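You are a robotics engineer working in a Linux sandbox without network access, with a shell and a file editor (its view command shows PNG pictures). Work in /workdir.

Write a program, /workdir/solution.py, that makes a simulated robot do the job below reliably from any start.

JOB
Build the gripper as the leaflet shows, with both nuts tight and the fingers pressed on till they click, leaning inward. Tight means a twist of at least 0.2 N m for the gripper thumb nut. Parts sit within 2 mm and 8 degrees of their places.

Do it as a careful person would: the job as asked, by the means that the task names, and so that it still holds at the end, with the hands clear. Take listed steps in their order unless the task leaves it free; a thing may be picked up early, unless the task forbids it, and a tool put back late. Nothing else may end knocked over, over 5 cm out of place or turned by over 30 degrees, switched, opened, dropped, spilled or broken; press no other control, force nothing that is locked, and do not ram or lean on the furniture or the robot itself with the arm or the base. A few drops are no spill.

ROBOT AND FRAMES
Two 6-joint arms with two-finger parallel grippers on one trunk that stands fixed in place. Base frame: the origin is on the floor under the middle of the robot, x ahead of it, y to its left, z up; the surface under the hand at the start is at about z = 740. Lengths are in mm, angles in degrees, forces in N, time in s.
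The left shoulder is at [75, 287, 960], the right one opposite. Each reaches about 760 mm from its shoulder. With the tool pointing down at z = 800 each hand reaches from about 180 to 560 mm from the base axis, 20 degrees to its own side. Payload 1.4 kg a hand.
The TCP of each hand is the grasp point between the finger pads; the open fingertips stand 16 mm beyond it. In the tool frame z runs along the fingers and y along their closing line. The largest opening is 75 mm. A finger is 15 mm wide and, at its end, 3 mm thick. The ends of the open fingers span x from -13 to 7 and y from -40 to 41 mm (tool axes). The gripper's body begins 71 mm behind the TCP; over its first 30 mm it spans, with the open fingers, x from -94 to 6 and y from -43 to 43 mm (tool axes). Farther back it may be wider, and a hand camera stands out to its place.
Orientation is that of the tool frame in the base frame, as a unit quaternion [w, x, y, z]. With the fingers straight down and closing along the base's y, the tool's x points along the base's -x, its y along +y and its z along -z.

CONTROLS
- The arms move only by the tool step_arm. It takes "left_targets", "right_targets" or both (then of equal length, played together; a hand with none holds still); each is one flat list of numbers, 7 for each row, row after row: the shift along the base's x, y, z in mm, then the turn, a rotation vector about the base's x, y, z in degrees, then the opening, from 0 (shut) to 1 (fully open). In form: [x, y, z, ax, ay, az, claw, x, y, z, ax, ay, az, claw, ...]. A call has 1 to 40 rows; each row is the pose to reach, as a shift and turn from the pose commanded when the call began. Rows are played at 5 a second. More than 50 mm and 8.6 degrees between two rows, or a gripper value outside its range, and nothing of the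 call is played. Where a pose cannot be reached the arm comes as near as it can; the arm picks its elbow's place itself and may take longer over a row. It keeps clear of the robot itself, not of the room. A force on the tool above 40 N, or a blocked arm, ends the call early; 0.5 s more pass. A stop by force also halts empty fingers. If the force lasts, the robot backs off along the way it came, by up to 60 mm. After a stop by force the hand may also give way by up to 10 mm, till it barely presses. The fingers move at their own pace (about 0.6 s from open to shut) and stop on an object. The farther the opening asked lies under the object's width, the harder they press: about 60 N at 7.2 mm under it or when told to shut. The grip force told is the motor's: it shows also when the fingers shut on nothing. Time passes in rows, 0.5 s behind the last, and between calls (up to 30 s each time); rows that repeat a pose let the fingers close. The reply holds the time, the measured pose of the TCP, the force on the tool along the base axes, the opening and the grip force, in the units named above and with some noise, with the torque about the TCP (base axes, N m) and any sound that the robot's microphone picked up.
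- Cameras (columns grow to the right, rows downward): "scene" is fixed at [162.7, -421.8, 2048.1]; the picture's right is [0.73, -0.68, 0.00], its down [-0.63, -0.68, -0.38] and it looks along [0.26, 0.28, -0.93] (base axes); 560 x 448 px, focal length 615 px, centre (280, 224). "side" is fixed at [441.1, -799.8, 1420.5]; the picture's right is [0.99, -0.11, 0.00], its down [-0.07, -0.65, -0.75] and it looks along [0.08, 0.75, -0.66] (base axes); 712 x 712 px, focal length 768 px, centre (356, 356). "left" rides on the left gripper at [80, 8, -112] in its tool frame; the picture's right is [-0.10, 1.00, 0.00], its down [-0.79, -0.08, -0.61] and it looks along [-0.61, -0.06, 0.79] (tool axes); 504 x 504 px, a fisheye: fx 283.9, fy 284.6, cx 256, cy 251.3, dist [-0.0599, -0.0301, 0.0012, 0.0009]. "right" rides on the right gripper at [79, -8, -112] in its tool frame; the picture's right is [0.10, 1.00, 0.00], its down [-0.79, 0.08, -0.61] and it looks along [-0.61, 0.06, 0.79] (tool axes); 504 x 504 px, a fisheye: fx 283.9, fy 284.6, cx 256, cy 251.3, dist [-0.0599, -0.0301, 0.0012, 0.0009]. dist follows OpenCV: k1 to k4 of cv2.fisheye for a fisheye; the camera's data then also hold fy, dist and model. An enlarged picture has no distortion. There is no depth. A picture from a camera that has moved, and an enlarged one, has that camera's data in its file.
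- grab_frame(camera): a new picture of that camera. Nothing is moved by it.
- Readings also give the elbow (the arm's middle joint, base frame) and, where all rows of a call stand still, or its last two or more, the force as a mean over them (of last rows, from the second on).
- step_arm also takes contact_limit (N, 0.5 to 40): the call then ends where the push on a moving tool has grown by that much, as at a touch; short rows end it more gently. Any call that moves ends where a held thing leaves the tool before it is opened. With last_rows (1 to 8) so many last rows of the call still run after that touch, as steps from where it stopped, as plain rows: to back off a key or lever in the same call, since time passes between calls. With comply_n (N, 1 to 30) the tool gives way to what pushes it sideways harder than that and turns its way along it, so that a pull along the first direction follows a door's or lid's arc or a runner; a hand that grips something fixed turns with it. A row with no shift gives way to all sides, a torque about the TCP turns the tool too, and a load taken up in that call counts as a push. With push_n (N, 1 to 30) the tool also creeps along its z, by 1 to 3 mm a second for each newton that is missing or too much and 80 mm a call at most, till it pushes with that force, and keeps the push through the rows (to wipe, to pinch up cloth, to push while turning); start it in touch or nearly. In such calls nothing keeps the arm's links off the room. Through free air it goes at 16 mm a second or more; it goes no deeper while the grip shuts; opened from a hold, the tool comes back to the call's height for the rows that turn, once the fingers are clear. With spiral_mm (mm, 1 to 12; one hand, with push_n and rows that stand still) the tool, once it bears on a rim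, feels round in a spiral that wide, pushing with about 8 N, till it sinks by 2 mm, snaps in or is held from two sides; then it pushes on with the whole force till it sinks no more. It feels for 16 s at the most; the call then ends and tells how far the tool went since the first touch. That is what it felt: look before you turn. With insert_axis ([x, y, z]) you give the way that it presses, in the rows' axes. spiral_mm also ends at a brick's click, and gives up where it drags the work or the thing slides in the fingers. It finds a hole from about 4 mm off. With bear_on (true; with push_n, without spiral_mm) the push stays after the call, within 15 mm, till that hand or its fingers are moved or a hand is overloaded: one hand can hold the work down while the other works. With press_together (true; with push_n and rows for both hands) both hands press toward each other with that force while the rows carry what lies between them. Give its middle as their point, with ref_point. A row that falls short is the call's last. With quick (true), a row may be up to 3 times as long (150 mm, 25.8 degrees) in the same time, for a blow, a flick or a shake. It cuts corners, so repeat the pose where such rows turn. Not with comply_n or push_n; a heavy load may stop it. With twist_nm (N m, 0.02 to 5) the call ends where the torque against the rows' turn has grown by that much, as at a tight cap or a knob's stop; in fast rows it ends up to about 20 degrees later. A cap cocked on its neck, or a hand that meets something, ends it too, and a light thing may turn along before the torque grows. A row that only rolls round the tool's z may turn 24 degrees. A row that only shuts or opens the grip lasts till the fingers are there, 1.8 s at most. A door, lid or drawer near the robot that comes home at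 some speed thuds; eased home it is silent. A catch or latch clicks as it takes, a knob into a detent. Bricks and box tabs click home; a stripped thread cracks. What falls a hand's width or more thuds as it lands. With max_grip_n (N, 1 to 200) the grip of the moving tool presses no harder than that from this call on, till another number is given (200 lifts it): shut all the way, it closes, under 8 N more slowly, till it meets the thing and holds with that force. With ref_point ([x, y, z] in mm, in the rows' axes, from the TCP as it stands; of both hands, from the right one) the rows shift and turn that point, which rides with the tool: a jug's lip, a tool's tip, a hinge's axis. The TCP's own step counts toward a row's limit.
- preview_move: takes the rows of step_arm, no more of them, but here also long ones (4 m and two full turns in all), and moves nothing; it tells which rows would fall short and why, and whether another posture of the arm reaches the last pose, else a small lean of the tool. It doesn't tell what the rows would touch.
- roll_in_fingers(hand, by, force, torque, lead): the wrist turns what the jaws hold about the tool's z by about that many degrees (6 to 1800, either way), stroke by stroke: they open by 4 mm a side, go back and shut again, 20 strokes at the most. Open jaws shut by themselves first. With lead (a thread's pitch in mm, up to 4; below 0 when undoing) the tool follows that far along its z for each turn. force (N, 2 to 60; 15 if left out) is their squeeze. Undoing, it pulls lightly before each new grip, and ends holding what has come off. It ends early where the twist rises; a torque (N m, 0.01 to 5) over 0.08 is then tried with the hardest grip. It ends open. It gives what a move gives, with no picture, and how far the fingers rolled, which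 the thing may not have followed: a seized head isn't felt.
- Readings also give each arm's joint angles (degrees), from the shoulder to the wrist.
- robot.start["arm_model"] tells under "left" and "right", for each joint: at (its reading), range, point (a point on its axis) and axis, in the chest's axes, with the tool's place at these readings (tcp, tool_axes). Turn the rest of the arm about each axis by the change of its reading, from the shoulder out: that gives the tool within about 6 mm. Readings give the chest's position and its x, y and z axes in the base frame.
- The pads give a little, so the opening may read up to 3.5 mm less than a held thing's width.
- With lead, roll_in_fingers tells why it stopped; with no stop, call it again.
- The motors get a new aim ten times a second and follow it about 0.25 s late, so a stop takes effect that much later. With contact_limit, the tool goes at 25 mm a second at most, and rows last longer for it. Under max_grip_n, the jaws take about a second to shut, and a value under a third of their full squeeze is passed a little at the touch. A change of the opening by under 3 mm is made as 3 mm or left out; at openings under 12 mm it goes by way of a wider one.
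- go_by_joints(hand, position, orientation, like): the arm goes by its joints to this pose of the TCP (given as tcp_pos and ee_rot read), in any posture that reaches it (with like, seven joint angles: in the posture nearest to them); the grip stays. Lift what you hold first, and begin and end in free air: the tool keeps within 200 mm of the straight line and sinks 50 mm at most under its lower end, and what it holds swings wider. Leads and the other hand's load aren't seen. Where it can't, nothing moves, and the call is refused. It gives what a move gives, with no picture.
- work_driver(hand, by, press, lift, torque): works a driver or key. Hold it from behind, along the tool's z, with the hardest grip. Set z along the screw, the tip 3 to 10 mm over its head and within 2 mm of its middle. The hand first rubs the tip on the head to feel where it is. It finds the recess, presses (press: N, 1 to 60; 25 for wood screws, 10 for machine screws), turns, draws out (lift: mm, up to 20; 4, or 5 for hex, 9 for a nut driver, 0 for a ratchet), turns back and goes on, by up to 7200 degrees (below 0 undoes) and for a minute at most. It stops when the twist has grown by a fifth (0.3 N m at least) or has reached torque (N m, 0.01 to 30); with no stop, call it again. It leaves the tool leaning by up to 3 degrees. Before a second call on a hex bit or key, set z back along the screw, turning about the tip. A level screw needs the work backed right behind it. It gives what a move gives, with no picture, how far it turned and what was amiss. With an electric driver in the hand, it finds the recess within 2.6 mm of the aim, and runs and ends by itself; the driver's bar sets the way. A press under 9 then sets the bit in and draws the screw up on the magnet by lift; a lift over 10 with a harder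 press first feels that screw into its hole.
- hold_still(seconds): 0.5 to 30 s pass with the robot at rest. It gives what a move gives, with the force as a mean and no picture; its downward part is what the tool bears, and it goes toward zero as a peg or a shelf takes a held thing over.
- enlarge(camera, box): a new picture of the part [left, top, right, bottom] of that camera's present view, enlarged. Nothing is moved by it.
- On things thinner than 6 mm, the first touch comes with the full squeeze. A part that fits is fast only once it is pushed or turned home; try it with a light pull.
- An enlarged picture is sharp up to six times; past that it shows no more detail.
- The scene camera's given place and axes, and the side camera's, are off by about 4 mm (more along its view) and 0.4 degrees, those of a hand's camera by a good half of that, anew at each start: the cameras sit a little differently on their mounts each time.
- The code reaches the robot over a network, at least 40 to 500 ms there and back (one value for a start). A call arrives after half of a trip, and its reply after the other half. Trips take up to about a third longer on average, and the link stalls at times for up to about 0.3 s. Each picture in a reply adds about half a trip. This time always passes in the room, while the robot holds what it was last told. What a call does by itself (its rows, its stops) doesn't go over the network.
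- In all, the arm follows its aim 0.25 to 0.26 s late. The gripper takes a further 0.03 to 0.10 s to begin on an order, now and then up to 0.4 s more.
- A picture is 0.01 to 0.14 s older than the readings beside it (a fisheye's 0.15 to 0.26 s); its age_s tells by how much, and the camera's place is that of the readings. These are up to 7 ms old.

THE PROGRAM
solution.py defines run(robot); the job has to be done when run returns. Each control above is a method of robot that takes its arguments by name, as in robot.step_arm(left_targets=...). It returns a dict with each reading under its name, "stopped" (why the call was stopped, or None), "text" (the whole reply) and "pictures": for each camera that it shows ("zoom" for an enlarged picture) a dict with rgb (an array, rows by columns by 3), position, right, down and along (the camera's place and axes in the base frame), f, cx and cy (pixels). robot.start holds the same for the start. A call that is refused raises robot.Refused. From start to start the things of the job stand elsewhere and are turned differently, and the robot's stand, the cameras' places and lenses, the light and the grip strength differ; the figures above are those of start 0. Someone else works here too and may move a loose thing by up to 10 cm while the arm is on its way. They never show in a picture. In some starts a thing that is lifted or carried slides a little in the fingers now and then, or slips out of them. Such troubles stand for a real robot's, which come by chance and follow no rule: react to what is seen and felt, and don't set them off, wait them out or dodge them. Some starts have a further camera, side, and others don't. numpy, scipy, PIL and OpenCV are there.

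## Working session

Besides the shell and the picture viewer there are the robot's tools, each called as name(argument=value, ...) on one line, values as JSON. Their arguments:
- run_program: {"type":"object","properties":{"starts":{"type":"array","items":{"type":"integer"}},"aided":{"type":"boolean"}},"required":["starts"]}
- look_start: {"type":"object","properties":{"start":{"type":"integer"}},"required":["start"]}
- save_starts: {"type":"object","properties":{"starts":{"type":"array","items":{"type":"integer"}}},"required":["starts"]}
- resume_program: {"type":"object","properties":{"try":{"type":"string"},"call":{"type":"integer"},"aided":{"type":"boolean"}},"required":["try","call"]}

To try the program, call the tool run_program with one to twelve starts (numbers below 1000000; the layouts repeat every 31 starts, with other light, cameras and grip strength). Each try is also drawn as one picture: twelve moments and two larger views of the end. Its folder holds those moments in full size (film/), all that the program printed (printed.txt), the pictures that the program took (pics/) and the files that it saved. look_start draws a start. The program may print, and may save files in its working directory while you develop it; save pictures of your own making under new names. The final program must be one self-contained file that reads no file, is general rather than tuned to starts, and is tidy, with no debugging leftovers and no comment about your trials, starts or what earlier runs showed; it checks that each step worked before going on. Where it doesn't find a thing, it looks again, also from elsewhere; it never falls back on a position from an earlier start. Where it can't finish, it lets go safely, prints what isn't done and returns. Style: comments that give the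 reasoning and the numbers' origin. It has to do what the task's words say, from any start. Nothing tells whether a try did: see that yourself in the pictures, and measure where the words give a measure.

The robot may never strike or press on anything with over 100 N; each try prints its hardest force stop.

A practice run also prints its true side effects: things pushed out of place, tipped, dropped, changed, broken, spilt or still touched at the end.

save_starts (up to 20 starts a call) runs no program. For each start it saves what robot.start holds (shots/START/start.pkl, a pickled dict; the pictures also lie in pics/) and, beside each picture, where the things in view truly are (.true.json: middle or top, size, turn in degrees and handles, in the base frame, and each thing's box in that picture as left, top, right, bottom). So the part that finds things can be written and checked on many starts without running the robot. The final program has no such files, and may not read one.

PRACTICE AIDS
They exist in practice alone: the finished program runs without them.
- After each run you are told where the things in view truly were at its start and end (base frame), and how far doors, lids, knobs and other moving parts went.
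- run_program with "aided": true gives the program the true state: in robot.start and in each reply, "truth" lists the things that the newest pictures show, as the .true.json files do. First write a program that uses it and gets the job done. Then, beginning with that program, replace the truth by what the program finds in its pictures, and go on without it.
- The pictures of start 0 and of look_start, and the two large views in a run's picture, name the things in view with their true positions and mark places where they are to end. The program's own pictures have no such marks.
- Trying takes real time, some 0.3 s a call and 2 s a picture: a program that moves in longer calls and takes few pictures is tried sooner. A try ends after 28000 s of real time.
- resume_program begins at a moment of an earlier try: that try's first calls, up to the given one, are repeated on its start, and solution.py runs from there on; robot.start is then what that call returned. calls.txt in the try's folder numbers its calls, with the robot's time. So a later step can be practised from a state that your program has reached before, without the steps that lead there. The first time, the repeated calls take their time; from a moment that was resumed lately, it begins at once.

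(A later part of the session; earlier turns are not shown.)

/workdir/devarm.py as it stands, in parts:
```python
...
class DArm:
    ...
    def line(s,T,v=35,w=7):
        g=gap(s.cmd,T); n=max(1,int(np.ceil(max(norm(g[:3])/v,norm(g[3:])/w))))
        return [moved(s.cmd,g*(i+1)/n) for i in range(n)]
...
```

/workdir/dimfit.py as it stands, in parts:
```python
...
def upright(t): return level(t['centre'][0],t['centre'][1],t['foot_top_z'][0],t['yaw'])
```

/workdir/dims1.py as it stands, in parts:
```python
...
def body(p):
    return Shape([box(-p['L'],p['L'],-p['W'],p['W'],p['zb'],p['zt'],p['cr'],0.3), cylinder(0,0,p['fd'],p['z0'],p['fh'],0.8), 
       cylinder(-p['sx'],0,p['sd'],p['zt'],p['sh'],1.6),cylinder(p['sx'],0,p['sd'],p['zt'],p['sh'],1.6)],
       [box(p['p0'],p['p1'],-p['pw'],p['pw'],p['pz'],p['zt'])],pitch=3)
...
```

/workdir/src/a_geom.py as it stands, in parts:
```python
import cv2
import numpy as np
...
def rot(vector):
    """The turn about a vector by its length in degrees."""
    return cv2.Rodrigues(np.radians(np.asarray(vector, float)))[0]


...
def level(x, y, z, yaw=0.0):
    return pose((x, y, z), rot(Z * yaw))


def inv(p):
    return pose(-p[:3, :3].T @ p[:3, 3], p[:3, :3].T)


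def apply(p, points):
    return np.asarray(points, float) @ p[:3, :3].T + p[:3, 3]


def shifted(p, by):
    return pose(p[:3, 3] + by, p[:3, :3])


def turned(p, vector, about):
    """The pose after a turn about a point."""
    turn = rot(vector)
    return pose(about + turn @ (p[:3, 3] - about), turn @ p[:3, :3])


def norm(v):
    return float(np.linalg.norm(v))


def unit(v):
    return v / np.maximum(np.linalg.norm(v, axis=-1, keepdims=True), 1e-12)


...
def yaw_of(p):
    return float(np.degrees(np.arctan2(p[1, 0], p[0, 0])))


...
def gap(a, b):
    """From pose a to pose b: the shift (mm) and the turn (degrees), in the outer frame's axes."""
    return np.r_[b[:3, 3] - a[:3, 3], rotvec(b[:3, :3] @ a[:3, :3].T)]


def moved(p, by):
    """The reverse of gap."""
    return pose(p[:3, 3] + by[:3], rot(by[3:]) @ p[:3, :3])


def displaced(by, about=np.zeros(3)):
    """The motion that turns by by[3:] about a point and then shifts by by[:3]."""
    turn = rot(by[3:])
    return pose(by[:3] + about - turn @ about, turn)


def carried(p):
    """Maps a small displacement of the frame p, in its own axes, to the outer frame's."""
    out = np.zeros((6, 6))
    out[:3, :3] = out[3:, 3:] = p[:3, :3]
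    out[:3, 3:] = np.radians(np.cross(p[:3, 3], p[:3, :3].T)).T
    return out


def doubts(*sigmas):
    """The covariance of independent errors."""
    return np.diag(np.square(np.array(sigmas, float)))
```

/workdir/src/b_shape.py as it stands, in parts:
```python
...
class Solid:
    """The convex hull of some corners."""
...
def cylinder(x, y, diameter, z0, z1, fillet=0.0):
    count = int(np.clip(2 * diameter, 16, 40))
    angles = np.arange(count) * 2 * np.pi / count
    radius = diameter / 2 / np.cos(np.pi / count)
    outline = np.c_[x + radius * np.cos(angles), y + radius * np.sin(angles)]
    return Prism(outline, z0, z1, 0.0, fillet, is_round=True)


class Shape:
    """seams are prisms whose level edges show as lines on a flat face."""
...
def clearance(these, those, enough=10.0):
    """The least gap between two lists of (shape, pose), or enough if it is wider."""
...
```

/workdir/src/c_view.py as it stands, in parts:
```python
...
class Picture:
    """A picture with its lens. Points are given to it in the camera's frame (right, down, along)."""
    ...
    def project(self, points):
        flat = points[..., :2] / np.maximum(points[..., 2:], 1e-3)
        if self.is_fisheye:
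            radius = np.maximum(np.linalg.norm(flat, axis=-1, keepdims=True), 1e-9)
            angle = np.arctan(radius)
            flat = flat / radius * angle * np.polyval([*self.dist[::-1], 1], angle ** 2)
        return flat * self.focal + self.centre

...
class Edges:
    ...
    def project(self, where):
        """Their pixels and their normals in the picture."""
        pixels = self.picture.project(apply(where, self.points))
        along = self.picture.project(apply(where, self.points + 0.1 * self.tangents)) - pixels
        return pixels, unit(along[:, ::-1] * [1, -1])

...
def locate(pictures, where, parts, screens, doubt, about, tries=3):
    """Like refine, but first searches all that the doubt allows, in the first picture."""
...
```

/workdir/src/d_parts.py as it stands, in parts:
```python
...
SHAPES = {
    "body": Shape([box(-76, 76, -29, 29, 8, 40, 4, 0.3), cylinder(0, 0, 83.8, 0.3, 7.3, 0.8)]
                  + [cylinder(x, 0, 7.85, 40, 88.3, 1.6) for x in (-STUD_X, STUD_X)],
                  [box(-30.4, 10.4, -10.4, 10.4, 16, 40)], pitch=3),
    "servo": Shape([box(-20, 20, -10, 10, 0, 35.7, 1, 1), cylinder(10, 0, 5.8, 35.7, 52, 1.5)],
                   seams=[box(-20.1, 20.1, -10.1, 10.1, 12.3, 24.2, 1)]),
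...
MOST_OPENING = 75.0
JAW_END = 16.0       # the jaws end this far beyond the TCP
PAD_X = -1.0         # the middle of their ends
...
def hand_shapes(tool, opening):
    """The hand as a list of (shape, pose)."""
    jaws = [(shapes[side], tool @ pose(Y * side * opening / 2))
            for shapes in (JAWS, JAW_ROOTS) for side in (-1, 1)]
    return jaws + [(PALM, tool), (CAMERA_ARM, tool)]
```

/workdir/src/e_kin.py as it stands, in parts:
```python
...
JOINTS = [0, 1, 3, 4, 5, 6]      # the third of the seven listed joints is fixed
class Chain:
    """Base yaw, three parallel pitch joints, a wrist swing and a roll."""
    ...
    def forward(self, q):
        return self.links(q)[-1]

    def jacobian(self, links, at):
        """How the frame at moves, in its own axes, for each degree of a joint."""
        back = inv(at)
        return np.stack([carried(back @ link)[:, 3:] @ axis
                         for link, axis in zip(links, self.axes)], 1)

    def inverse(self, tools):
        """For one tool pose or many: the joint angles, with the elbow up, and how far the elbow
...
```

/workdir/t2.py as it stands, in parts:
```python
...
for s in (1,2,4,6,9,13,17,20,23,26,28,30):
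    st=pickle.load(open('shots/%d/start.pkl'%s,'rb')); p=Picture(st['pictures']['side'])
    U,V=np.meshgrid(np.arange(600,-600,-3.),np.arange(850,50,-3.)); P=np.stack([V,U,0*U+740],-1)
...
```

View /workdir/pics/m.png

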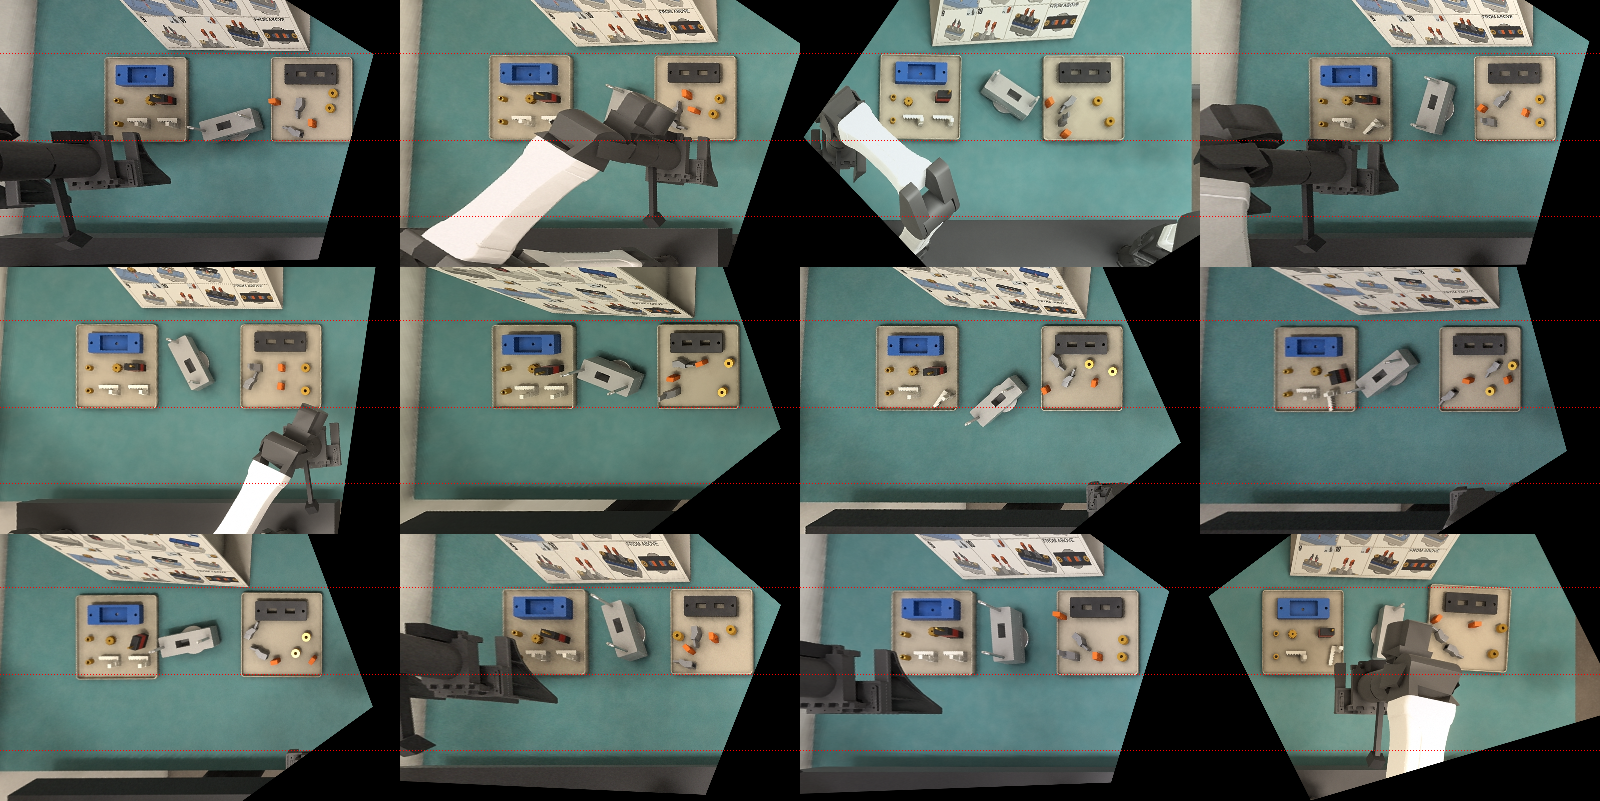

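```bash
cd /workdir && cat > src/f_belief.py <<'E'
from e_kin import *
# ---------------------------------------------------------------------------------------------
# What is known only roughly (the arms' flaws, the cameras' mounts, the things' places) is held in
# one extended Kalman filter, so that every picture improves all that it bears on.
# ---------------------------------------------------------------------------------------------
class Belief:
    def __init__(self):
        self.mean, self.cov = np.zeros(0), np.zeros((0, 0))

    def add(self, doubt):
        """Makes room for more unknowns and tells where they are."""
        first = len(self.mean)
        self.mean, self.cov = np.r_[self.mean, np.zeros(len(doubt))], block_diag(self.cov, doubt)
        return slice(first, len(self.mean))

    def fade(self, span, kept, doubt):
        """Some unknowns have drifted: a share of their values is kept, and doubt is added."""
        kept = np.broadcast_to(kept, len(doubt))
        self.mean[span] *= kept
        self.cov[span] *= kept[:, None]
        self.cov[:, span] *= kept
        self.cov[span, span] += doubt

    def learn(self, relation, noise, fit):
        """Takes in a fit. relation() gives the expected pose in the camera's frame and its rates."""
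        before = self.mean.copy()
        for _ in range(3):
            where, rates = relation()
            doubt = rates @ self.cov @ rates.T + noise
            gain = self.cov @ np.linalg.solve(doubt, rates).T
            miss = gap(np.eye(4), inv(where) @ fit.where)
            self.mean = before + gain @ (miss + rates @ (self.mean - before))
        left = np.linalg.inv(np.linalg.inv(doubt) + fit.information)
        self.cov = self.cov - gain @ (doubt - left) @ gain.T
        self.cov = (self.cov + self.cov.T) / 2


class Frame:
    """A pose that rides with a parent (None: the room) and is known within some doubt."""

    def __init__(self, belief, parent, local, doubt):
        self.belief, self.span = belief, belief.add(doubt)
        self.parent, self.nominal = parent, local

    def put(self, parent, local, doubt):
        self.parent, self.nominal = parent, local
        self.belief.fade(self.span, 0.0, doubt)

    def blur(self, doubt):
        self.belief.fade(self.span, 1.0, doubt)

    @property
    def local(self):
        return self.nominal @ displaced(self.belief.mean[self.span])

    @property
    def pose(self):
        return self.parent.pose @ self.local if self.parent else self.local

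    def rates(self, at):
        """How a frame that rides with this one, and now lies at that pose, moves with the unknowns."""
        out = self.parent.rates(at) if self.parent else np.zeros((6, len(self.belief.mean)))
        out[:, self.span] += carried(inv(at) @ self.pose)
        return out


E
cat > src/g_arm.py <<'E'
from f_belief import *
# ---------------------------------------------------------------------------------------------
# An arm: where its tool truly is, and how to get it to a true pose in spite of soft joints
# ---------------------------------------------------------------------------------------------
class Trouble(Exception):
    """A step went wrong and has to be begun anew."""


class Slipped(Trouble):
    pass


WANDER = 0.04         # degrees: what the model of the flaws leaves unexplained in a joint
PLAY = 0.15           # degrees: the usual backlash to either side
ROW_MM, ROW_DEGREES = 30.0, 7.0


class Arm:
    def __init__(self, robot, hand, belief):
        self.robot, self.hand, self.belief = robot, hand, belief
        self.chain = Chain(robot.start, hand)
        self.side = 1 if hand == "left" else -1
        # The flaws, sized from camera views in many postures: each link is off by a millimetre or
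        # two, each joint's zero by some degrees, and each joint sags under load and has backlash.
        links = [block_diag(doubts(1.3, 1.3, 1.3), doubts(0.3, 0.3, 0.3) + 3 ** 2 * np.outer(a, a))
                 for a in self.chain.axes]
        self.span = belief.add(block_diag(*links, doubts(1, 1, 1, 0.3, 0.3, 0.3),
                                          doubts(0.01, 0.1, 0.1, 0.4, 0.4, 0.4), doubts(*[PLAY] * 6)))
        self.wander = belief.add(doubts(*[WANDER] * 6))
        self.lens = Picture(robot.start["pictures"][hand])
        self.mount = inv(self.chain.tool) @ self.lens.told
        self.camera = Frame(belief, self, self.mount, doubts(2.5, 2.5, 3, 0.3, 0.3, 0.3))
        self.q, self.aim = self.chain.at.copy(), self.chain.at.copy()
        self.slack = np.zeros(6)      # where each joint lies in its backlash, from -1 to 1
        self.width = self.opening = robot.start[hand + "_width"]
        self.held_width, self.load = None, 0.0
        self.reply = robot.start

    # ----- where the tool truly is

    def torques(self, q):
        """Gravity's torque on each joint in N m, from a rough guess of the links' masses in kg."""
        links = self.chain.links(q)
        at = [link[:3, 3] / 1000 for link in links]
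        masses = [(1, (at[1] + at[2]) / 2, 1.5), (2, (at[2] + at[3]) / 2, 1.0), (3, at[4], 0.5),
                  (4, at[5], 0.4), (5, apply(links[6], [-44, 0, -90]) / 1000, 0.8), (5, at[6], self.load)]
        moments = np.array([sum(kg * (where - at[j]) for last, where, kg in masses if last >= j)
                            for j in range(6)])
        axes = np.array([link[:3, :3] @ axis for link, axis in zip(links, self.chain.axes)])
        return np.sum(np.cross(moments, -9.81 * Z) * axes, 1)

    def links(self, q):
        flaws = self.belief.mean[self.span].reshape(9, 6)
        extra = flaws[7] * self.torques(q) + flaws[8] * self.slack + self.belief.mean[self.wander]
        return self.chain.links(q + extra, flaws[:7])

    @property
    def pose(self):
        return self.links(self.q)[-1]

    def rates(self, at):
        links, back = self.links(self.q), inv(at)
        joints = self.chain.jacobian(links, at)
        out = np.zeros((6, len(self.belief.mean)))
        out[:, self.span] = np.hstack([carried(back @ link) for link in links]
                                      + [joints * self.torques(self.q), joints * self.slack])
        out[:, self.wander] = joints
        return out

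    @property
    def offsets(self):
        """By how many degrees the joints truly stand beyond their readings."""
        return self.chain.inverse(self.pose)[0] - self.q

    def joints_for(self, tool):
        """The readings at which the tool is truly at that pose, or as near as the arm gets."""
        q = self.chain.inverse(tool)[0] - self.offsets
        low, high = (self.chain.limits + [1.5, -1.5]).T
        low[2] = 21      # the elbow is straight at 14 degrees
        for _ in range(4):
            q = np.clip(q, low, high)
            links = self.links(q)
            weights = np.array([1, 1, 1, 4, 4, 4.0])
            rates = self.chain.jacobian(links, links[-1]) * weights[:, None]
            miss = gap(np.eye(4), inv(links[-1]) @ tool) * weights
            q = q + np.linalg.solve(rates.T @ rates + 0.001 * np.eye(6), rates.T @ miss)
        return np.clip(q, low, high)

    def strain(self, tools, offsets=None):
        """A cost for tool poses near the end of the arm's reach or of a joint; inf beyond."""
        q, bend = self.chain.inverse(tools)
        offsets = self.offsets if offsets is None else offsets
        q, bend = q - offsets, np.minimum(bend, bend - offsets[2])
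        room = np.minimum(q - self.chain.limits[:, 0], self.chain.limits[:, 1] - q).min(-1)
        cost = np.maximum(34 - bend, 0) / 3 + np.maximum(14 - room, 0) / 3
        # Folded up tighter than 135 degrees, the hand nears the arm's own base.
        return np.where((bend > 16) & (bend < 135) & (room > 5), cost, np.inf)

    def take_joints(self, q):
        change = q - self.q
        self.q = q
        self.slack = np.clip(self.slack - change / PLAY, -1, 1)
        kept = np.exp(-np.abs(change) / 6 - norm(change) / 30)
        self.belief.fade(self.wander, kept, doubts(*WANDER * np.sqrt(1 - kept ** 2)))

    def read(self, reply):
        """The joint angles come rounded to 0.1 degree; the TCP's reading makes them finer."""
        self.reply, self.width = reply, reply[self.hand + "_width"]
        w, x, y, z = reply[self.hand + "_ee_rot"]
        told = pose(reply[self.hand + "_tcp_pos"], Rotation.from_quat([x, y, z, w]).as_matrix())
        q = np.array(reply[self.hand + "_joint angles"], float)[JOINTS]
        links = self.chain.links(q)
        weights = 1 / np.array([0.08, 0.08, 0.08, 0.05, 0.05, 0.05])
        rates = self.chain.jacobian(links, links[-1]) * weights[:, None]
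        miss = gap(np.eye(4), inv(links[-1]) @ told) * weights
        self.take_joints(q + np.linalg.solve(rates.T @ rates + np.eye(6) / 0.04 ** 2, rates.T @ miss))

    def shoot(self, box=None):
        """A picture from the hand's camera, enlarged if a box is given."""
        if box is None:
            picture = Picture(self.robot.grab_frame(camera=self.hand)["pictures"][self.hand])
        else:
            picture = Picture(self.robot.enlarge(camera=self.hand, box=box)["pictures"]["zoom"])
        q, bend = self.chain.inverse(picture.told @ inv(self.mount))
        if bend > 20:
            self.take_joints(q)
        return picture

    # ----- moving

    def play(self, aims, opening=None, pace=1.0, rest=0, **options):
        """Leads the joints' aim through these, in rows as long as pace allows, and rests some rows."""
        if opening is not None:
            self.opening = float(np.clip(opening, 0, MOST_OPENING))
        path = [self.aim]
        for aim in aims:
            start = path[-1]
            tools = [self.chain.forward(start + (aim - start) * s) for s in (0, 0.25, 0.5, 0.75, 1)]
            longest = max(max(norm(g[:3]) / ROW_MM, norm(g[3:]) / ROW_DEGREES)
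                          for g in map(gap, tools, tools[1:]))
            count = max(1, int(np.ceil(4 * longest / pace)))
            path += [start + (aim - start) * (k + 1) / count for k in range(count)]
        path = path[1:] + path[-1:] * rest
        for first in range(0, len(path), 40):
            rows, origin = path[first:first + 40], self.chain.forward(self.aim)
            targets = [float(v) for q in rows
                       for v in (*gap(origin, self.chain.forward(q)), self.opening / MOST_OPENING)]
            self.read(self.robot.step_arm(**{self.hand + "_targets": targets}, **options))
            self.aim = self.q.copy() if self.reply["stopped"] else rows[-1]
            # The pads give by up to 3.5 mm.
            if self.held_width and self.width < max(self.held_width - 5, self.held_width / 4):
                raise Slipped("it slipped out of the fingers")
            if self.reply["stopped"]:
                raise Trouble(f"the {self.hand} arm was stopped: {self.reply['stopped']}")

    def follow(self, tools, **options):
        """Moves the aim as the tool would have to move, which keeps the lead that the joints'
        friction takes up."""
        self.play([self.aim + self.joints_for(tool) - self.q for tool in tools], **options)

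    def glide(self, tool, **options):
        """To a true pose along a straight line."""
        start = self.pose
        way = gap(start, tool)
        count = int(np.ceil(max(norm(way[:3]) / 12, norm(way[3:]) / 5, 1)))
        self.follow([moved(start, way * (k + 1) / count) for k in range(count)], **options)

    def miss(self, tool):
        """What is left to a pose. Turns under 0.3 degrees are let be: the wrist sticks that much."""
        way = gap(self.pose, tool)
        way[3:] -= np.clip(way[3:], -0.3, 0.3)
        return way

    def settle(self, tool, within=0.5, tries=7):
        """Corrects the aim until the readings say that the tool is there; in height, three times
        as much may be left."""
        for _ in range(tries):
            way = self.miss(tool)
            if norm(way[:3] * [1, 1, 1 / 3]) < within and norm(way[3:]) < within:
                return
            self.glide(moved(self.pose, way))

    def lower(self, tool, step=1.5, steer=0.6, patience=4.0):
        """Goes straight down to a pose in short steps, or till the tool bears on something.

        Force readings drown in the joints' friction, so a touch is told by the aim running ahead:
        free, the tool does at least half of each step. Returns by how many mm the aim is pressed
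        beyond the touch (about 1 N each), or 0."""
        pressed = 0.0
        while pressed < patience:
            here, way = self.pose, self.miss(tool)
            if way[2] > -0.3:
                return 0.0
            down = min(step if pressed < 1.5 else 1.5, 0.4 - way[2])
            self.follow([moved(here, np.r_[steer * way[:2], -down, steer / 2 * way[3:]])])
            pressed = max(0.0, pressed + down - 2.5 * max(here[2, 3] - self.pose[2, 3], -0.1))
        return pressed

    def circle(self, radius, twist=0.0):
        """Leads the aim once round a level circle and back, rocking it about the upright."""
        here = self.pose
        sizes = [0.6] + [1.0] * 9 + [0.6, 0.0]
        angles = np.radians(45 * np.arange(len(sizes)))
        self.follow([moved(here, size * np.r_[radius * np.cos(a), radius * np.sin(a), 0, 0, 0,
                                              twist * np.sin(1.5 * a)]) for size, a in zip(sizes, angles)])

    def open(self, opening):
        self.held_width, self.load = None, 0.0
        self.play([self.aim], opening, rest=1, max_grip_n=200)

    def shut(self, force):
        self.play([self.aim], 0, rest=2, max_grip_n=force)


E
cat > src/h_grasp.py <<'E'
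from g_arm import *
# ---------------------------------------------------------------------------------------------
# How each part can be held, how it can lie, and which of its poses look and fit alike
# ---------------------------------------------------------------------------------------------
MAT_Z = 740.0
LEANS = (0, 4, -4, 7, -7, 10, -10)


def turns(count, flip=False):
    about_z = [level(0, 0, 0, 360 * k / count) for k in range(count)]
    return about_z + [p @ pose(Z * flip, rot(X * 180)) for p in about_z if flip]


class Kind:
    """A kind of part. Each hold is (point between two faces, closing axis, width, depths that the
    jaws' ends may reach beyond that point, leans of the closing axis, cost). force is the grip in N,
    tilt the most that the tool may be off the upright when the part is built in."""

    def __init__(self, name, alike, weight_at, force, tilt, holds):
        self.name, self.shape, self.alike = name, SHAPES[name], np.array(alike)
        self.weight_at, self.force, self.tilt, self.holds = np.array(weight_at, float), force, tilt, holds
        self.is_round = len(alike) >= 16
        self._grasps = self._rests = None

    @property
    def grasps(self):
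        """Tool poses in the part's frame, with their widths, costs, pinched points, and for each
        the two grasps that come 10 degrees further round (itself where there is none)."""
        if self._grasps is None:
            found, numbers = [], {}
            for hold, (point, axis, width, depths, leans, cost) in enumerate(self.holds):
                first = -Z if abs(axis @ Z) < 0.5 else X
                for side, depth, lean, step in product((1, -1), depths, leans, range(36)):
                    along = rot(axis * 10 * step) @ first
                    turn = np.c_[np.cross(side * axis, along), side * axis, along]
                    straight = pose(point - turn @ [PAD_X, 0, JAW_END - depth], turn)
                    # With a lean, the higher jaw still has to reach that depth.
                    deeper = width / 2 * abs(np.tan(np.radians(lean)))
                    tool = turned(straight, turn[:, 0] * lean, np.array(point, float))
                    tool = shifted(tool, tool[:3, 2] * deeper)
                    if clearance(hand_shapes(straight, width + 7), [(self.shape, np.eye(4))], 2) >= 1.5:
                        numbers[hold, side, depth, lean, step] = len(found)
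                        found.append((tool, width, cost + abs(lean) / 2 + depths.index(depth), point))
            beside = [[numbers.get((*key[:4], (key[4] + by) % 36), number) for by in (-1, 1)]
                      for key, number in numbers.items()]
            self._grasps = [np.array(column, float) for column in zip(*found)] + [np.array(beside)]
        return self._grasps

    @property
    def rests(self):
        """The poses in which it lies still on z = 0, with its weight over the origin; upright first."""
        if self._rests is None:
            corners, self._rests = self.shape.corners, []
            downs = [-Z, Z] + ([X] if self.is_round else list(Solid(corners).normals))
            for down in downs:
                lie = Rotation.align_vectors([-Z], [down])[0].as_matrix()
                points = (corners - self.weight_at) @ lie.T
                foot = points[points[:, 2] < points[:, 2].min() + 0.05, :2]
                rolls = self.is_round and down is X
                if not rolls and (np.linalg.matrix_rank(foot - foot[0], 0.1) < 2
                                  or ConvexHull(foot).equations[:, 2].max() > 0.12 * points[:, 2].min()):
                    continue
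                known = [(rest @ self.alike)[:, 2, :3] for rest in self._rests]
                if not any((ups @ lie[2]).max() > 0.999 for ups in known):
                    self._rests.append(pose(-lie @ self.weight_at - Z * points[:, 2].min(), lie))
        return self._rests


BETWEEN_TEETH = rot(Z * 11.25) @ Y
KINDS = {kind.name: kind for kind in (
    Kind("body", turns(1), (0, 0, 22), 60, 35,
         [((0, 0, 26), Y, 58, (9, 5), LEANS, 0)]),
    Kind("servo", turns(1), (0, 0, 18), 30, 20,
         [((0, 0, 31), Y, 20, (3.5,), (0,), 0), ((0, 0, 31), X, 40, (3.5,), (0,), 3),
          ((0, 0, 19), Y, 20, (5,), (0,), 2), ((0, 0, 19), X, 40, (5,), (0,), 3)]),
    Kind("spacer", turns(24, 12), (0, 0, 6), 25, 20,
         [((0, 0, 6), Y, 16, (3.5, 2), (0,), 0)]),
    Kind("frame", turns(2), (0, 0, 7), 40, 20,
         [((0, 0, 10), Y, 58, (6, 2), LEANS, 0)]
         + [((0, y, 13), Y, 6.6, (4.5,), LEANS, 2) for y in (-25.7, 25.7)]),
    Kind("pinion", turns(16, 10), (0, 0, 5), 25, 20,
         [((0, 0, 5), BETWEEN_TEETH, 26.5, (2.5, 1), (0,), 0)]),
    Kind("slider", turns(1), (-13, 10, 8), 30, 20,
         [((0, 0, 25), Y, 12, (4.5,), (0,), 0), ((0, 0, 25), X, 10.8, (4.5,), (0,), 0),
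          ((0, 7, 5), Y, 30, (2.5,), (0,), 4), ((-22, 18, 5), Z, 10, (2,), (0,), 4)]),
    Kind("cover", turns(2), (0, 0, 2.9), 40, 10,
         [((0, 0, 2.9), Y, 58, (1.6,), LEANS, 0)]
         + [((x, y, 2.9), Y, 21.5, (4, 1.6), LEANS, 2) for x in (-26.8, 26.8) for y in (-18.25, 18.25)]),
    Kind("nut", turns(24), (0, 0, 8), 30, 1,
         [((0, 0, 9), Y, 25.3, (4.5,), (0,), 0)]),
    Kind("finger", turns(1), (-3, 0, 22), 50, 20,
         [((-5, 0, 28), Y, 20, (8,), (0,), 0), ((-8, 0, 47), X, 6, (8, 4.5), (0,), 1),
          ((0, 0, 10), X, 18, (5,), (0,), 3)]),
    Kind("tip", turns(2), (0, 0, 14), 20, 20,
         [((0, 0, 16), Y, 20.8, (8, 4), (0,), 0), ((0, 0, 16), X, 13, (8, 4), (0,), 1)]),
)}


E
sed -i 's/^import cv2$/from itertools import product\n\nimport cv2/' src/a_geom.py
cat > t3.py <<'E'
import sys; sys.path.insert(0,'src')
from h_grasp import *
import time
np.set_printoptions(precision=2,suppress=True,linewidth=170)
for k in KINDS.values():
    t=time.time(); g=k.grasps; print(k.name,len(g[0]),'%.1fs'%(time.time()-t),len(k.shape.skin),[ (np.round(r[2,:3],2).tolist()) for r in k.rests])
E
python t3.py
```

```text
body 112 0.6s 640 [[0.0, 0.0, 1.0], [1.0, 0.0, 0.0], [0.0, 0.93, -0.37], [-0.0, -0.93, -0.37], [-1.0, 0.0, 0.0]]
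servo 288 0.1s 324 [[0.0, 0.0, 1.0], [1.0, 0.0, 0.0], [0.52, 0.0, -0.86], [0.0, 1.0, 0.0], [-0.0, -1.0, 0.0], [-1.0, 0.0, 0.0]]
spacer 144 0.0s 98 [[0.0, 0.0, 1.0], [-1.0, 0.0, 0.0]]
frame 1344 0.8s 568 [[0.0, 0.0, 1.0], [-0.0, 0.0, -1.0], [0.0, 1.0, 0.0]]
pinion 144 0.0s 352 [[0.0, 0.0, 1.0], [-1.0, 0.0, 0.0]]
slider 211 0.1s 740 [[0.0, 0.0, 1.0], [0.41, 0.91, -0.0], [-0.0, -0.79, -0.61], [-0.0, -1.0, 0.0]]
cover 1652 1.7s 472 [[0.0, 0.0, 1.0], [-0.0, 0.0, -1.0]]
nut 72 0.0s 174 [[0.0, 0.0, 1.0], [-0.0, 0.0, -1.0], [-1.0, 0.0, 0.0]]
finger 168 0.1s 451 [[0.0, 0.0, 1.0], [0.99, 0.0, 0.16], [0.0, 1.0, 0.0], [-0.0, -1.0, 0.0], [-0.94, 0.0, -0.35]]
tip 288 0.1s 140 [[0.0, 0.0, 1.0], [-0.0, 0.0, -1.0], [1.0, 0.0, 0.0], [0.0, 1.0, 0.0]]
```

```bash
cd /workdir && cat > src/i_scene.py <<'E'
from h_grasp import *
# ---------------------------------------------------------------------------------------------
# The things on the table, and how they are measured with a camera
# ---------------------------------------------------------------------------------------------
TRAY_FLOOR = 4.0
RIM = Shape([box(-120, 120, -125, 125, 0, 12)], [box(-116, 116, -121, 121, -1, 13)], pitch=4)
# Room kept free round the leaflet, which leans back 30 degrees behind the trays, and the robot's stand.
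KEEP_OUT = [(Shape([Solid([[x, y, z] for x, z in ((688, 740), (900, 740), (900, 1105))
                           for y in (-600, 600)])], pitch=60), np.eye(4)),
            (Shape([box(-100, 170, -600, 600, 700, 800)], pitch=60), np.eye(4))]


class NotSeen(Trouble):
    pass


class Thing(Frame):
    """A part or a tray. Its parent is None (it lies loose), an arm, or the body it is built into."""

    def __init__(self, belief, name, place, doubt):
        super().__init__(belief, None, place, doubt)
        self.name, self.shape, self.kind = name, SHAPES[name], KINDS.get(name)

    def sliding(self, mm, degrees):
        """The doubt of a thing that lies flat: it may be shifted and turned, but not tipped."""
        is_spinning = self.kind and self.kind.is_round and self.name != "pinion"
        axes = carried(pose(turn=self.pose[:3, :3].T))
        doubt = axes @ doubts(mm, mm, 0.05, 0.05, 0.05, degrees) @ axes.T
        return doubt * np.outer(*[[1, 1, 1, 1, 1, 0.001 if is_spinning else 1]] * 2) + 1e-6 * np.eye(6)

    def lay(self, place, mm, degrees):
        self.put(None, place, np.eye(6))
        self.put(None, place, self.sliding(mm, degrees))


class Scene:
    def __init__(self, robot):
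        self.robot, self.belief = robot, Belief()
        self.arms = [Arm(robot, hand, self.belief) for hand in ("left", "right")]
        self.things, self.trays = [], []

    def add(self, name, place, mm, degrees):
        thing = Thing(self.belief, name, place, np.eye(6))
        thing.lay(place, mm, degrees)
        (self.trays if name == "tray" else self.things).append(thing)
        return thing

    def children(self, parent):
        return [thing for thing in self.things if thing.parent is parent]

    def floor(self, point):
        """The height of what a loose thing lies on there."""
        for tray in self.trays:
            if np.all(np.abs(apply(inv(tray.pose), point)[:2]) < tray.shape.half[:2]):
                return MAT_Z + TRAY_FLOOR
        return MAT_Z

    def obstacles(self, *but):
        return ([(thing.shape, thing.pose) for thing in self.things if thing not in but]
                + [(RIM, tray.pose) for tray in self.trays] + KEEP_OUT)

    def relation(self, camera, thing):
        """The pose of the thing's middle in the camera's frame, and its rates."""
        at = thing.pose @ pose(thing.shape.middle)
        return inv(camera.pose) @ at, thing.rates(at) - camera.rates(at)

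    def zoom(self, arm, points):
        """A picture from the hand that is filled by these points of the room."""
        lens = arm.lens
        pixels = np.clip(lens.project(apply(inv(arm.camera.pose), points)), 60, lens.size - 60)
        half = np.clip(np.ptp(pixels, axis=0).max() / 2 + 14, 42, 190)
        middle = np.clip((pixels.min(0) + pixels.max(0)) / 2, half + 40, lens.size - half - 40)
        return arm.shoot([float(round(v)) for v in (*(middle - half), *(middle + half))])

    def measure(self, camera, pictures, thing, company=(), stray=None, least=0.3, loose=0.0):
        """Fits a thing, with others that keep their places to it within loose mm, and learns from
        that. stray is the doubt of a jump that it may have made. Returns the fit, or None."""
        where, rates = self.relation(camera, thing)
        to_camera = inv(camera.pose)
        parts = [(t.shape, inv(where) @ to_camera @ t.pose) for t in (thing, *company)]
        screens = [(t.shape, t.pose) for t in self.things if t is not thing and t not in company]
        if camera.parent:
            screens += hand_shapes(camera.parent.pose, camera.parent.width)[:-1]
        screens = [(shape, to_camera @ place) for shape, place in screens]
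        # The shapes are true to about 0.12 mm, which a small thing turns into much doubt about its
        # distance and its angles.
        error = 0.12 + loose
        size = max(norm(apply(place, shape.middle)) + shape.radius for shape, place in parts)
        view = unit(inv(where)[:3, 3])
        noise = block_diag(error ** 2 * (np.eye(3) + np.outer(view, view) * (norm(where[:3, 3]) / size / 2) ** 2),
                           np.degrees(error / size) ** 2 * np.eye(3))
        doubt = rates @ self.belief.cov @ rates.T + noise
        fit = locate(pictures, where, parts, screens, doubt, np.zeros(3))
        jumped = False
        if stray is not None:
            wider = doubt + rates[:, thing.span] @ stray @ rates[:, thing.span].T
            other = locate(pictures, where, parts, screens, wider, np.zeros(3))
            jumped = other.quality > fit.quality + 0.04
            fit = other if jumped else fit
        if fit.quality < least or fit.count < 12:
            return None
        if jumped:
            thing.blur(stray)
        self.belief.learn(lambda: self.relation(camera, thing), noise, fit)
        return fit

    def calibrate_mount(self, arm):
        """Finds how the hand's camera sits, from the open jaws in its picture."""
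        tool = Frame(self.belief, arm, np.eye(4), 1e-9 * np.eye(6))
        tool.shape = Shape([box(-1, 1, -1, 1, -1, 1)])
        jaws = hand_shapes(np.eye(4), arm.width)[:2]
        ends = apply(arm.pose, [[0, y * (arm.width / 2 + 8), z] for y in (-1, 1) for z in (16, -35)])
        pictures = [self.zoom(arm, ends)]
        where, rates = self.relation(arm.camera, tool)
        noise = doubts(0.15, 0.1, 0.15, 0.1, 0.1, 0.1)
        screens = [(Shape([box(-94, 10, -62, 62, -250, -48)], pitch=60), where)]
        fit = locate(pictures, where, jaws, screens, rates @ self.belief.cov @ rates.T + noise, np.zeros(3))
        if fit.quality > 0.3:
            self.belief.learn(lambda: self.relation(arm.camera, tool), noise, fit)
        return fit


E
cat > src/j_plan.py <<'E'
from i_scene import *
# ---------------------------------------------------------------------------------------------
# Planning: which hand takes a part how, and where it is put down on the way if it has to be
# regripped, turned over or passed to the other hand
# ---------------------------------------------------------------------------------------------
TRANSFER_COST = 12.0      # in the units of Arm.strain
SPOTS = [(x, side * y) for side in (1, -1) for x, y in ((330, 175), (290, 270), (340, 340))] \
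    + [(470, 0), (235, 0)]
HAND_CORNERS = np.vstack([apply(place, shape.corners) for shape, place in hand_shapes(np.eye(4), 0)])
ON_JAW = np.arange(len(HAND_CORNERS)) < len(HAND_CORNERS) - len(PALM.corners) - len(CAMERA_ARM.corners)


def lowest(tools, openings):
    """The height of the hand's lowest corner, and of its lowest corner behind the jaws' ends."""
    up = tools[..., 2, :3]
    heights = up @ HAND_CORNERS.T - np.abs(up[..., 1:2]) * np.asarray(openings)[..., None] / 2 * ON_JAW
    heights = heights + tools[..., 2, 3:]
    return heights.min(-1), heights[..., HAND_CORNERS[:, 2] < -40].min(-1)


def tilt_of(tools):
    return np.degrees(np.arccos(np.clip(-tools[..., 2, 2], -1, 1)))


def way_out(tool):
    """Up, as nearly as the jaws can go without rubbing on what lies between them."""
    return unit(Z - tool[:3, 1] * tool[2, 1])


def posture_costs(arm, tools, widths, floor, rise, most_tilt=62):
    """What it costs to grip at these tool poses and to rise from there; inf where it can't be done."""
    costs = np.full(tools.shape[:-2], np.inf)
    ends, backs = lowest(tools, np.minimum(widths + 8, MOST_OPENING))
    tilts = tilt_of(tools)
    fine = (ends > floor + 0.9) & (backs > floor + 5) & (tilts < most_tilt + 0.5)
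    raised = tools[fine]
    raised[:, 2, 3] += rise
    offsets = arm.offsets
    costs[fine] = (np.maximum(arm.strain(tools[fine], offsets), arm.strain(raised, offsets))
                   + tilts[fine] / 15 + np.maximum(floor + 2.2 - ends[fine], 0)
                   + np.maximum(floor + 12 - backs[fine], 0) / 3)
    return costs


def best_opening(tool, width, obstacles):
    """The opening that leaves the most room to both the part and its neighbours, and that room."""
    margins = [min(margin, (MOST_OPENING - width) / 2) for margin in (8, 5.5, 3.5, 2.5)]
    room, margin = -np.inf, None
    for trial in margins:
        if min(trial, 6) > room:
            left = min(trial, clearance(hand_shapes(tool, width + 2 * trial), obstacles, 6))
            room, margin = max((room, margin), (left, trial), key=lambda pair: pair[0])
    return width + 2 * margin, room


def crowding(tool, width, obstacles):
    room = best_opening(tool, width, obstacles)[1]
    return np.inf if room < 0.8 else 1.5 * max(4.5 - room, 0) + 4 * max(2 - room, 0)


class Transfer:
    """One pick and place. alike is the turn that makes the thing's pose the one meant here; goal
    is the number of the goal that is reached, or None if the thing is only laid down, at place."""

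    def __init__(self, arm, alike, grasp, width, pinch, goal, place, cost):
        self.arm, self.alike, self.grasp, self.width, self.pinch = arm, alike, grasp, width, pinch
        self.goal, self.place, self.cost = goal, place, cost


def waypoints(scene, thing, finishing):
    """For each arm and grasp: the least cost of going on by way of a free spot on the mat, and the
    pose in which the part is then let go. finishing is the cost of going straight to the goal."""
    kind = thing.kind
    grasps, widths, costs, _, beside = kind.grasps
    others = scene.obstacles(thing)
    room = Shape([cylinder(0, 0, 2 * max(kind.shape.radius, 45) + 20, 0, 60)], pitch=10)
    spots = [p for p in SPOTS if clearance([(room, level(*p, MAT_Z))], others, 1) > 0]
    # A round part on its side might roll away, so it is only ever stood on an end.
    rests = [rest for rest in kind.rests if not kind.is_round or abs(rest[2, 2]) > 0.9]
    places = np.array([level(*spot, MAT_Z, yaw) @ rest
                       for spot in spots for rest in rests for yaw in range(0, 360, 15)])
    tools = places[:, None] @ grasps
    at = np.array([posture_costs(arm, tools, widths, MAT_Z, 30) for arm in scene.arms])
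    # A part that is let go 10 degrees off its rest drops onto it; some can't be turned over otherwise.
    choices = np.c_[np.arange(len(grasps)), beside]
    onward = np.full(finishing.shape, np.inf)
    for _ in range(3):
        rest_of_way = (at + (costs + np.minimum(finishing, onward))[:, None]).min((0, 2)) + TRANSFER_COST
        total = at + rest_of_way[:, None]
        tipped = total.min(1)[:, choices] + [0, 8, 8]
        onward = tipped.min(2)
    used = choices[np.arange(len(grasps)), tipped.argmin(2)]
    where = np.take_along_axis(total.argmin(1), used, 1)
    return onward, tools[where, used] @ np.linalg.inv(grasps)


def plan(scene, thing, goals, rise):
    """The first transfer of the cheapest way to one of the goals, which are entered from rise mm
    above. None if there is no way."""
    kind, arms = thing.kind, scene.arms
    grasps, widths, costs, pinches, _ = kind.grasps
    others = scene.obstacles(thing)
    picks, puts = (thing.pose @ kind.alike)[:, None] @ grasps, np.array(goals)[:, None] @ grasps
    floor = scene.floor(apply(thing.pose, thing.shape.middle))
    picking = np.array([posture_costs(arm, picks, widths, floor, 25) for arm in arms]) + costs
    putting = np.array([posture_costs(arm, puts, widths, MAT_Z, rise + 15, kind.tilt) for arm in arms])
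    putting += tilt_of(puts) / 8
    known = {}

    def checked(costs_of_arms, tools, which, grasp):
        """Adds the cost of nearness to other things, which takes time, and so only when asked."""
        key = (id(tools), which, grasp)
        if key in known:
            return True
        known[key] = crowding(tools[which, grasp], widths[grasp], others)
        costs_of_arms[:, which, grasp] += known[key]
        return False

    def cheapest(onward):
        while True:
            total = picking.min(1) + np.minimum(putting.min(1), onward)
            arm, grasp = np.unravel_index(total.argmin(), total.shape)
            if not np.isfinite(total[arm, grasp]):
                return None
            source, goal = picking[arm, :, grasp].argmin(), putting[arm, :, grasp].argmin()
            if putting[arm, goal, grasp] > onward[arm, grasp]:
                goal = None
            if checked(picking, picks, source, grasp) and (goal is None or checked(putting, puts, goal, grasp)):
                return total[arm, grasp], arm, source, grasp, goal

    best, places = cheapest(np.full((2, len(grasps)), np.inf)), None
    if best is None or best[0] > TRANSFER_COST + 4:
        for arm, goal, grasp in np.argwhere(putting < putting.min() + 8)[:400]:
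            checked(putting, puts, goal, grasp)
        onward, places = waypoints(scene, thing, putting.min(1))
        best = cheapest(onward)
    if best is None:
        return None
    cost, arm, source, grasp, goal = best
    return Transfer(arms[arm], kind.alike[source], grasps[grasp], widths[grasp], pinches[grasp], goal,
                    places[arm, grasp] if goal is None else goals[goal], cost)


def within_reach(arm, tool):
    """The pose, drawn toward the shoulder as far as the elbow needs."""
    for _ in range(30):
        if arm.chain.inverse(tool)[1] - max(arm.offsets[2], 0) > 17:
            break
        tool = shifted(tool, 5 * unit((arm.chain.shoulder - tool[:3, 3]) * [1, 1, 0]))
    return tool


def travel(scene, arm, tool, opening=None, pace=1.0):
    """From free air to free air: up no higher than needed, so that a part that slips falls gently,
    over by the joints, and down."""
    held = scene.children(arm)
    load = [(thing.shape, thing.local) for thing in held]
    obstacles = scene.obstacles(*held)
    tops = [apply(place, shape.corners)[:, 2].max() for shape, place in obstacles]
    width = max(arm.width, opening or 0)

    def room(at, enough):
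        shapes = hand_shapes(at, width) + [(shape, at @ place) for shape, place in load]
        low = min(apply(place, shape.corners)[:, 2].min() for shape, place in shapes)
        near = [obstacle for obstacle, top in zip(obstacles, tops) if top > low - enough]
        return min(low - MAT_Z - TRAY_FLOOR, clearance(shapes, near, enough))

    start = arm.pose
    lower, upper = sorted((start[2, 3], tool[2, 3]))
    for height in (lower, *(upper + 20 * np.arange(10))):
        ends = [within_reach(arm, shifted(p, Z * max(height - p[2, 3], 0))) for p in (start, tool)]
        first, last = (arm.joints_for(p) for p in ends)
        count = int(max(norm(gap(*ends)[:3]) / 12, np.abs(last - first).max() / 5)) + 2
        # At speed the tool strays some 8 mm from its path; near the ends it is slow and may have
        # less room.
        shares = sorted(np.linspace(0, 1, count + 1)[1:-1], key=lambda s: abs(s - 0.5))
        needs = [min(16, 7 + 3 * count * min(s, 1 - s)) for s in shares]
        if all(room(arm.links(first + (last - first) * s)[-1], need) >= need for s, need in zip(shares, needs)):
            break
    goal = arm.joints_for(tool)
    easing = [first + (last - first) * s for s in (0.5 / count, 1 - 0.5 / count)]
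    arm.play([first, first, *easing, last, last, (last + goal) / 2, goal], opening, pace, rest=1)


E
cat > t4.py <<'E'
import sys; sys.path.insert(0,'src')
from j_plan import *
import pickle,json,time
from truth import *
np.set_printoptions(precision=0,suppress=True,linewidth=170)
class R: pass
SL=[('servo',[level(-10,0,16)],24),('spacer',[level(66,0,40)],48),('spacer',[level(-66,0,40)],48),('frame',[level(0,0,52)],37),('pinion',[level(0,0,58)],11),('slider',[level(26,0,58)],11),('slider',[level(-26,0,58,180)],11),('cover',[level(0,0,68.6)],20),('nut',[level(66,0,74.6)],14),('nut',[level(-66,0,74.6)],14),('finger',[level(26,0,76)],13),('finger',[level(-26,0,76,180)],13),('tip',[level(18,0,112)],21),('tip',[level(-18,0,112)],21)]
for s in map(int,sys.argv[1:]):
    r=R(); r.start=pickle.load(open('shots/%d/start.pkl'%s,'rb')); sc=Scene(r)
    fill(sc,all_truth(s)); body=[t for t in sc.things if t.name=='body'][0]; out=[]; t0=time.time()
    def do(th,goals,rise):
        txt=th.name[:4]+':'
        for k in range(4):
            m=plan(sc,th,goals,rise)
            if m is None: txt+='NONE'; th.lay(goals[0],1,1); break
            tl=th.pose@m.alike@m.grasp
            txt+='%s%.0f(w%.0f t%.0f>%.0f)'%(m.arm.hand[0],m.cost,m.width,tilt_of(tl),tilt_of(m.place@m.grasp))
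            p=m.place
            if m.goal is None:
                rest=max(th.kind.rests,key=lambda r:((r@th.kind.alike)[:,2,:3]@p[2,:3]).max()); ups=(rest@th.kind.alike)[:,2,:3]; up=ups[(ups@p[2,:3]).argmax()]
                fix=Rotation.align_vectors([Z],[p[:3,:3]@up])[0].as_matrix(); p=pose(p[:3,3],fix@p[:3,:3]); p[2,3]+=740-apply(p,th.shape.corners)[:,2].min()
            th.lay(p,1,1)
            if m.goal is not None: break
        out.append(txt)
    do(body,[level(345,0,740,y) for y in(0,90,180,270)],10); out.append('yaw %.0f'%yaw_of(body.pose))
    for name,goals,rise in SL:
        th=[t for t in sc.things if t.name==name and t.parent is None][0]
        do(th,[body.pose@g@a for g in goals for a in th.kind.alike if a[2,2]>0],rise); th.put(body,inv(body.pose)@th.pose,np.eye(6))
    print(s,'%.0fs'%(time.time()-t0),' '.join(out))
E
cat > truth.py <<'E'
import sys; sys.path.insert(0,'/workdir/src')
from a_geom import *
import json,glob
NAMES={'gripper body':'body','guide frame':'frame','slotted cover':'cover','servo motor':'servo','gripper thumb nut':'nut','rubber fingertip':'tip','brass spacer':'spacer','brass pinion':'pinion','toothed slider':'slider','gripper finger':'finger'}
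MID={'slider':(-22,7,15.4),'finger':(-2.5,0,28.5)}
def all_truth(s):
    out={}
    for f in glob.glob('/workdir/shots/%d/pics/*.true.json'%(s%31)):
        for t in json.load(open(f))['things']: out[t['name'],tuple(t['centre'])]=t
    return list(out.values())
def true_pose(t):
    n=NAMES[t['name']]; R=rot(Z*t['yaw'])@(rot(X*90) if t['tilt']>45 else np.eye(3))
    p=pose(np.array(t['centre'])-R@MID.get(n,(0,0,0)),R)
    p[2,3]=t['foot_top_z'][0]+(10 if t['tilt']>45 else 0)
    return n,p
def fill(sc,truth,mm=1,deg=1):
    for t in truth:
        if t['name'] in NAMES: sc.add(*true_pose(t),mm,deg)
        elif 'tray' in t['name'] and not sc.trays:
            x,y=t['centre'][:2]; sc.add('tray',level(x,y,740,t['yaw']),mm,deg)
            sc.add('tray',level(550,y+(490 if 'finger' in t['name'] else -490),740,-90),10,2)
E
python t4.py 0 1 2 3
```

```text
0 7s body:r0(w58 t0>0) yaw 0 serv:l15(w20 t20>20) spac:l2(w16 t0>0) spac:l2(w16 t0>0) fram:l9(w7 t12>12) pini:l0(w26 t0>0) slid:l0(w12 t0>0) slid:l2(w11 t0>0) cove:NONE nut:r0(w25 t0>0) nut:r0(w25 t0>0) fing:r0(w20 t0>0) fing:r23(w6 t30>60)l0(w20 t0>0) tip:r1(w21 t0>0) tip:r1(w13 t0>0)
1 4s body:r0(w58 t0>0) yaw 0 serv:l14(w20 t20>20) spac:l2(w16 t0>0) spac:l2(w16 t0>0) fram:l9(w7 t12>12) pini:l0(w26 t0>0) slid:l0(w12 t0>0) slid:l3(w11 t10>10) cove:NONE nut:r0(w25 t0>0) nut:r0(w25 t0>0) fing:r20(w6 t40>50)r0(w20 t0>0) fing:r20(w6 t30>60)l0(w20 t0>0) tip:r3(w13 t0>0) tip:r0(w21 t0>0)
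2 4s body:r1(w58 t0>0) yaw 0 serv:l8(w20 t10>10) spac:l2(w16 t0>0) spac:l2(w16 t0>0) fram:l7(w7 t7>7) pini:l0(w26 t0>0) slid:l0(w12 t0>0) slid:l0(w11 t0>0) cove:NONE nut:r0(w25 t0>0) nut:r0(w25 t0>0) fing:r20(w6 t30>60)r0(w20 t0>0) fing:r36(w6 t0>0)r20(w6 t30>60)l0(w20 t0>0) tip:r1(w21 t0>0) tip:r0(w21 t0>0)
3 4s body:r0(w58 t0>0) yaw 0 serv:l15(w20 t20>20) spac:l2(w16 t0>0) spac:l2(w16 t0>0) fram:l9(w7 t12>12) pini:l2(w26 t0>0) slid:l0(w12 t0>0) slid:l5(w11 t10>10) cove:NONE nut:r0(w25 t0>0) nut:r0(w25 t0>0) fing:r34(w6 t30>50)r0(w20 t0>0) fing:r23(w6 t40>50)r0(w20 t0>0) tip:r1(w21 t0>0) tip:r0(w21 t0>0)
```

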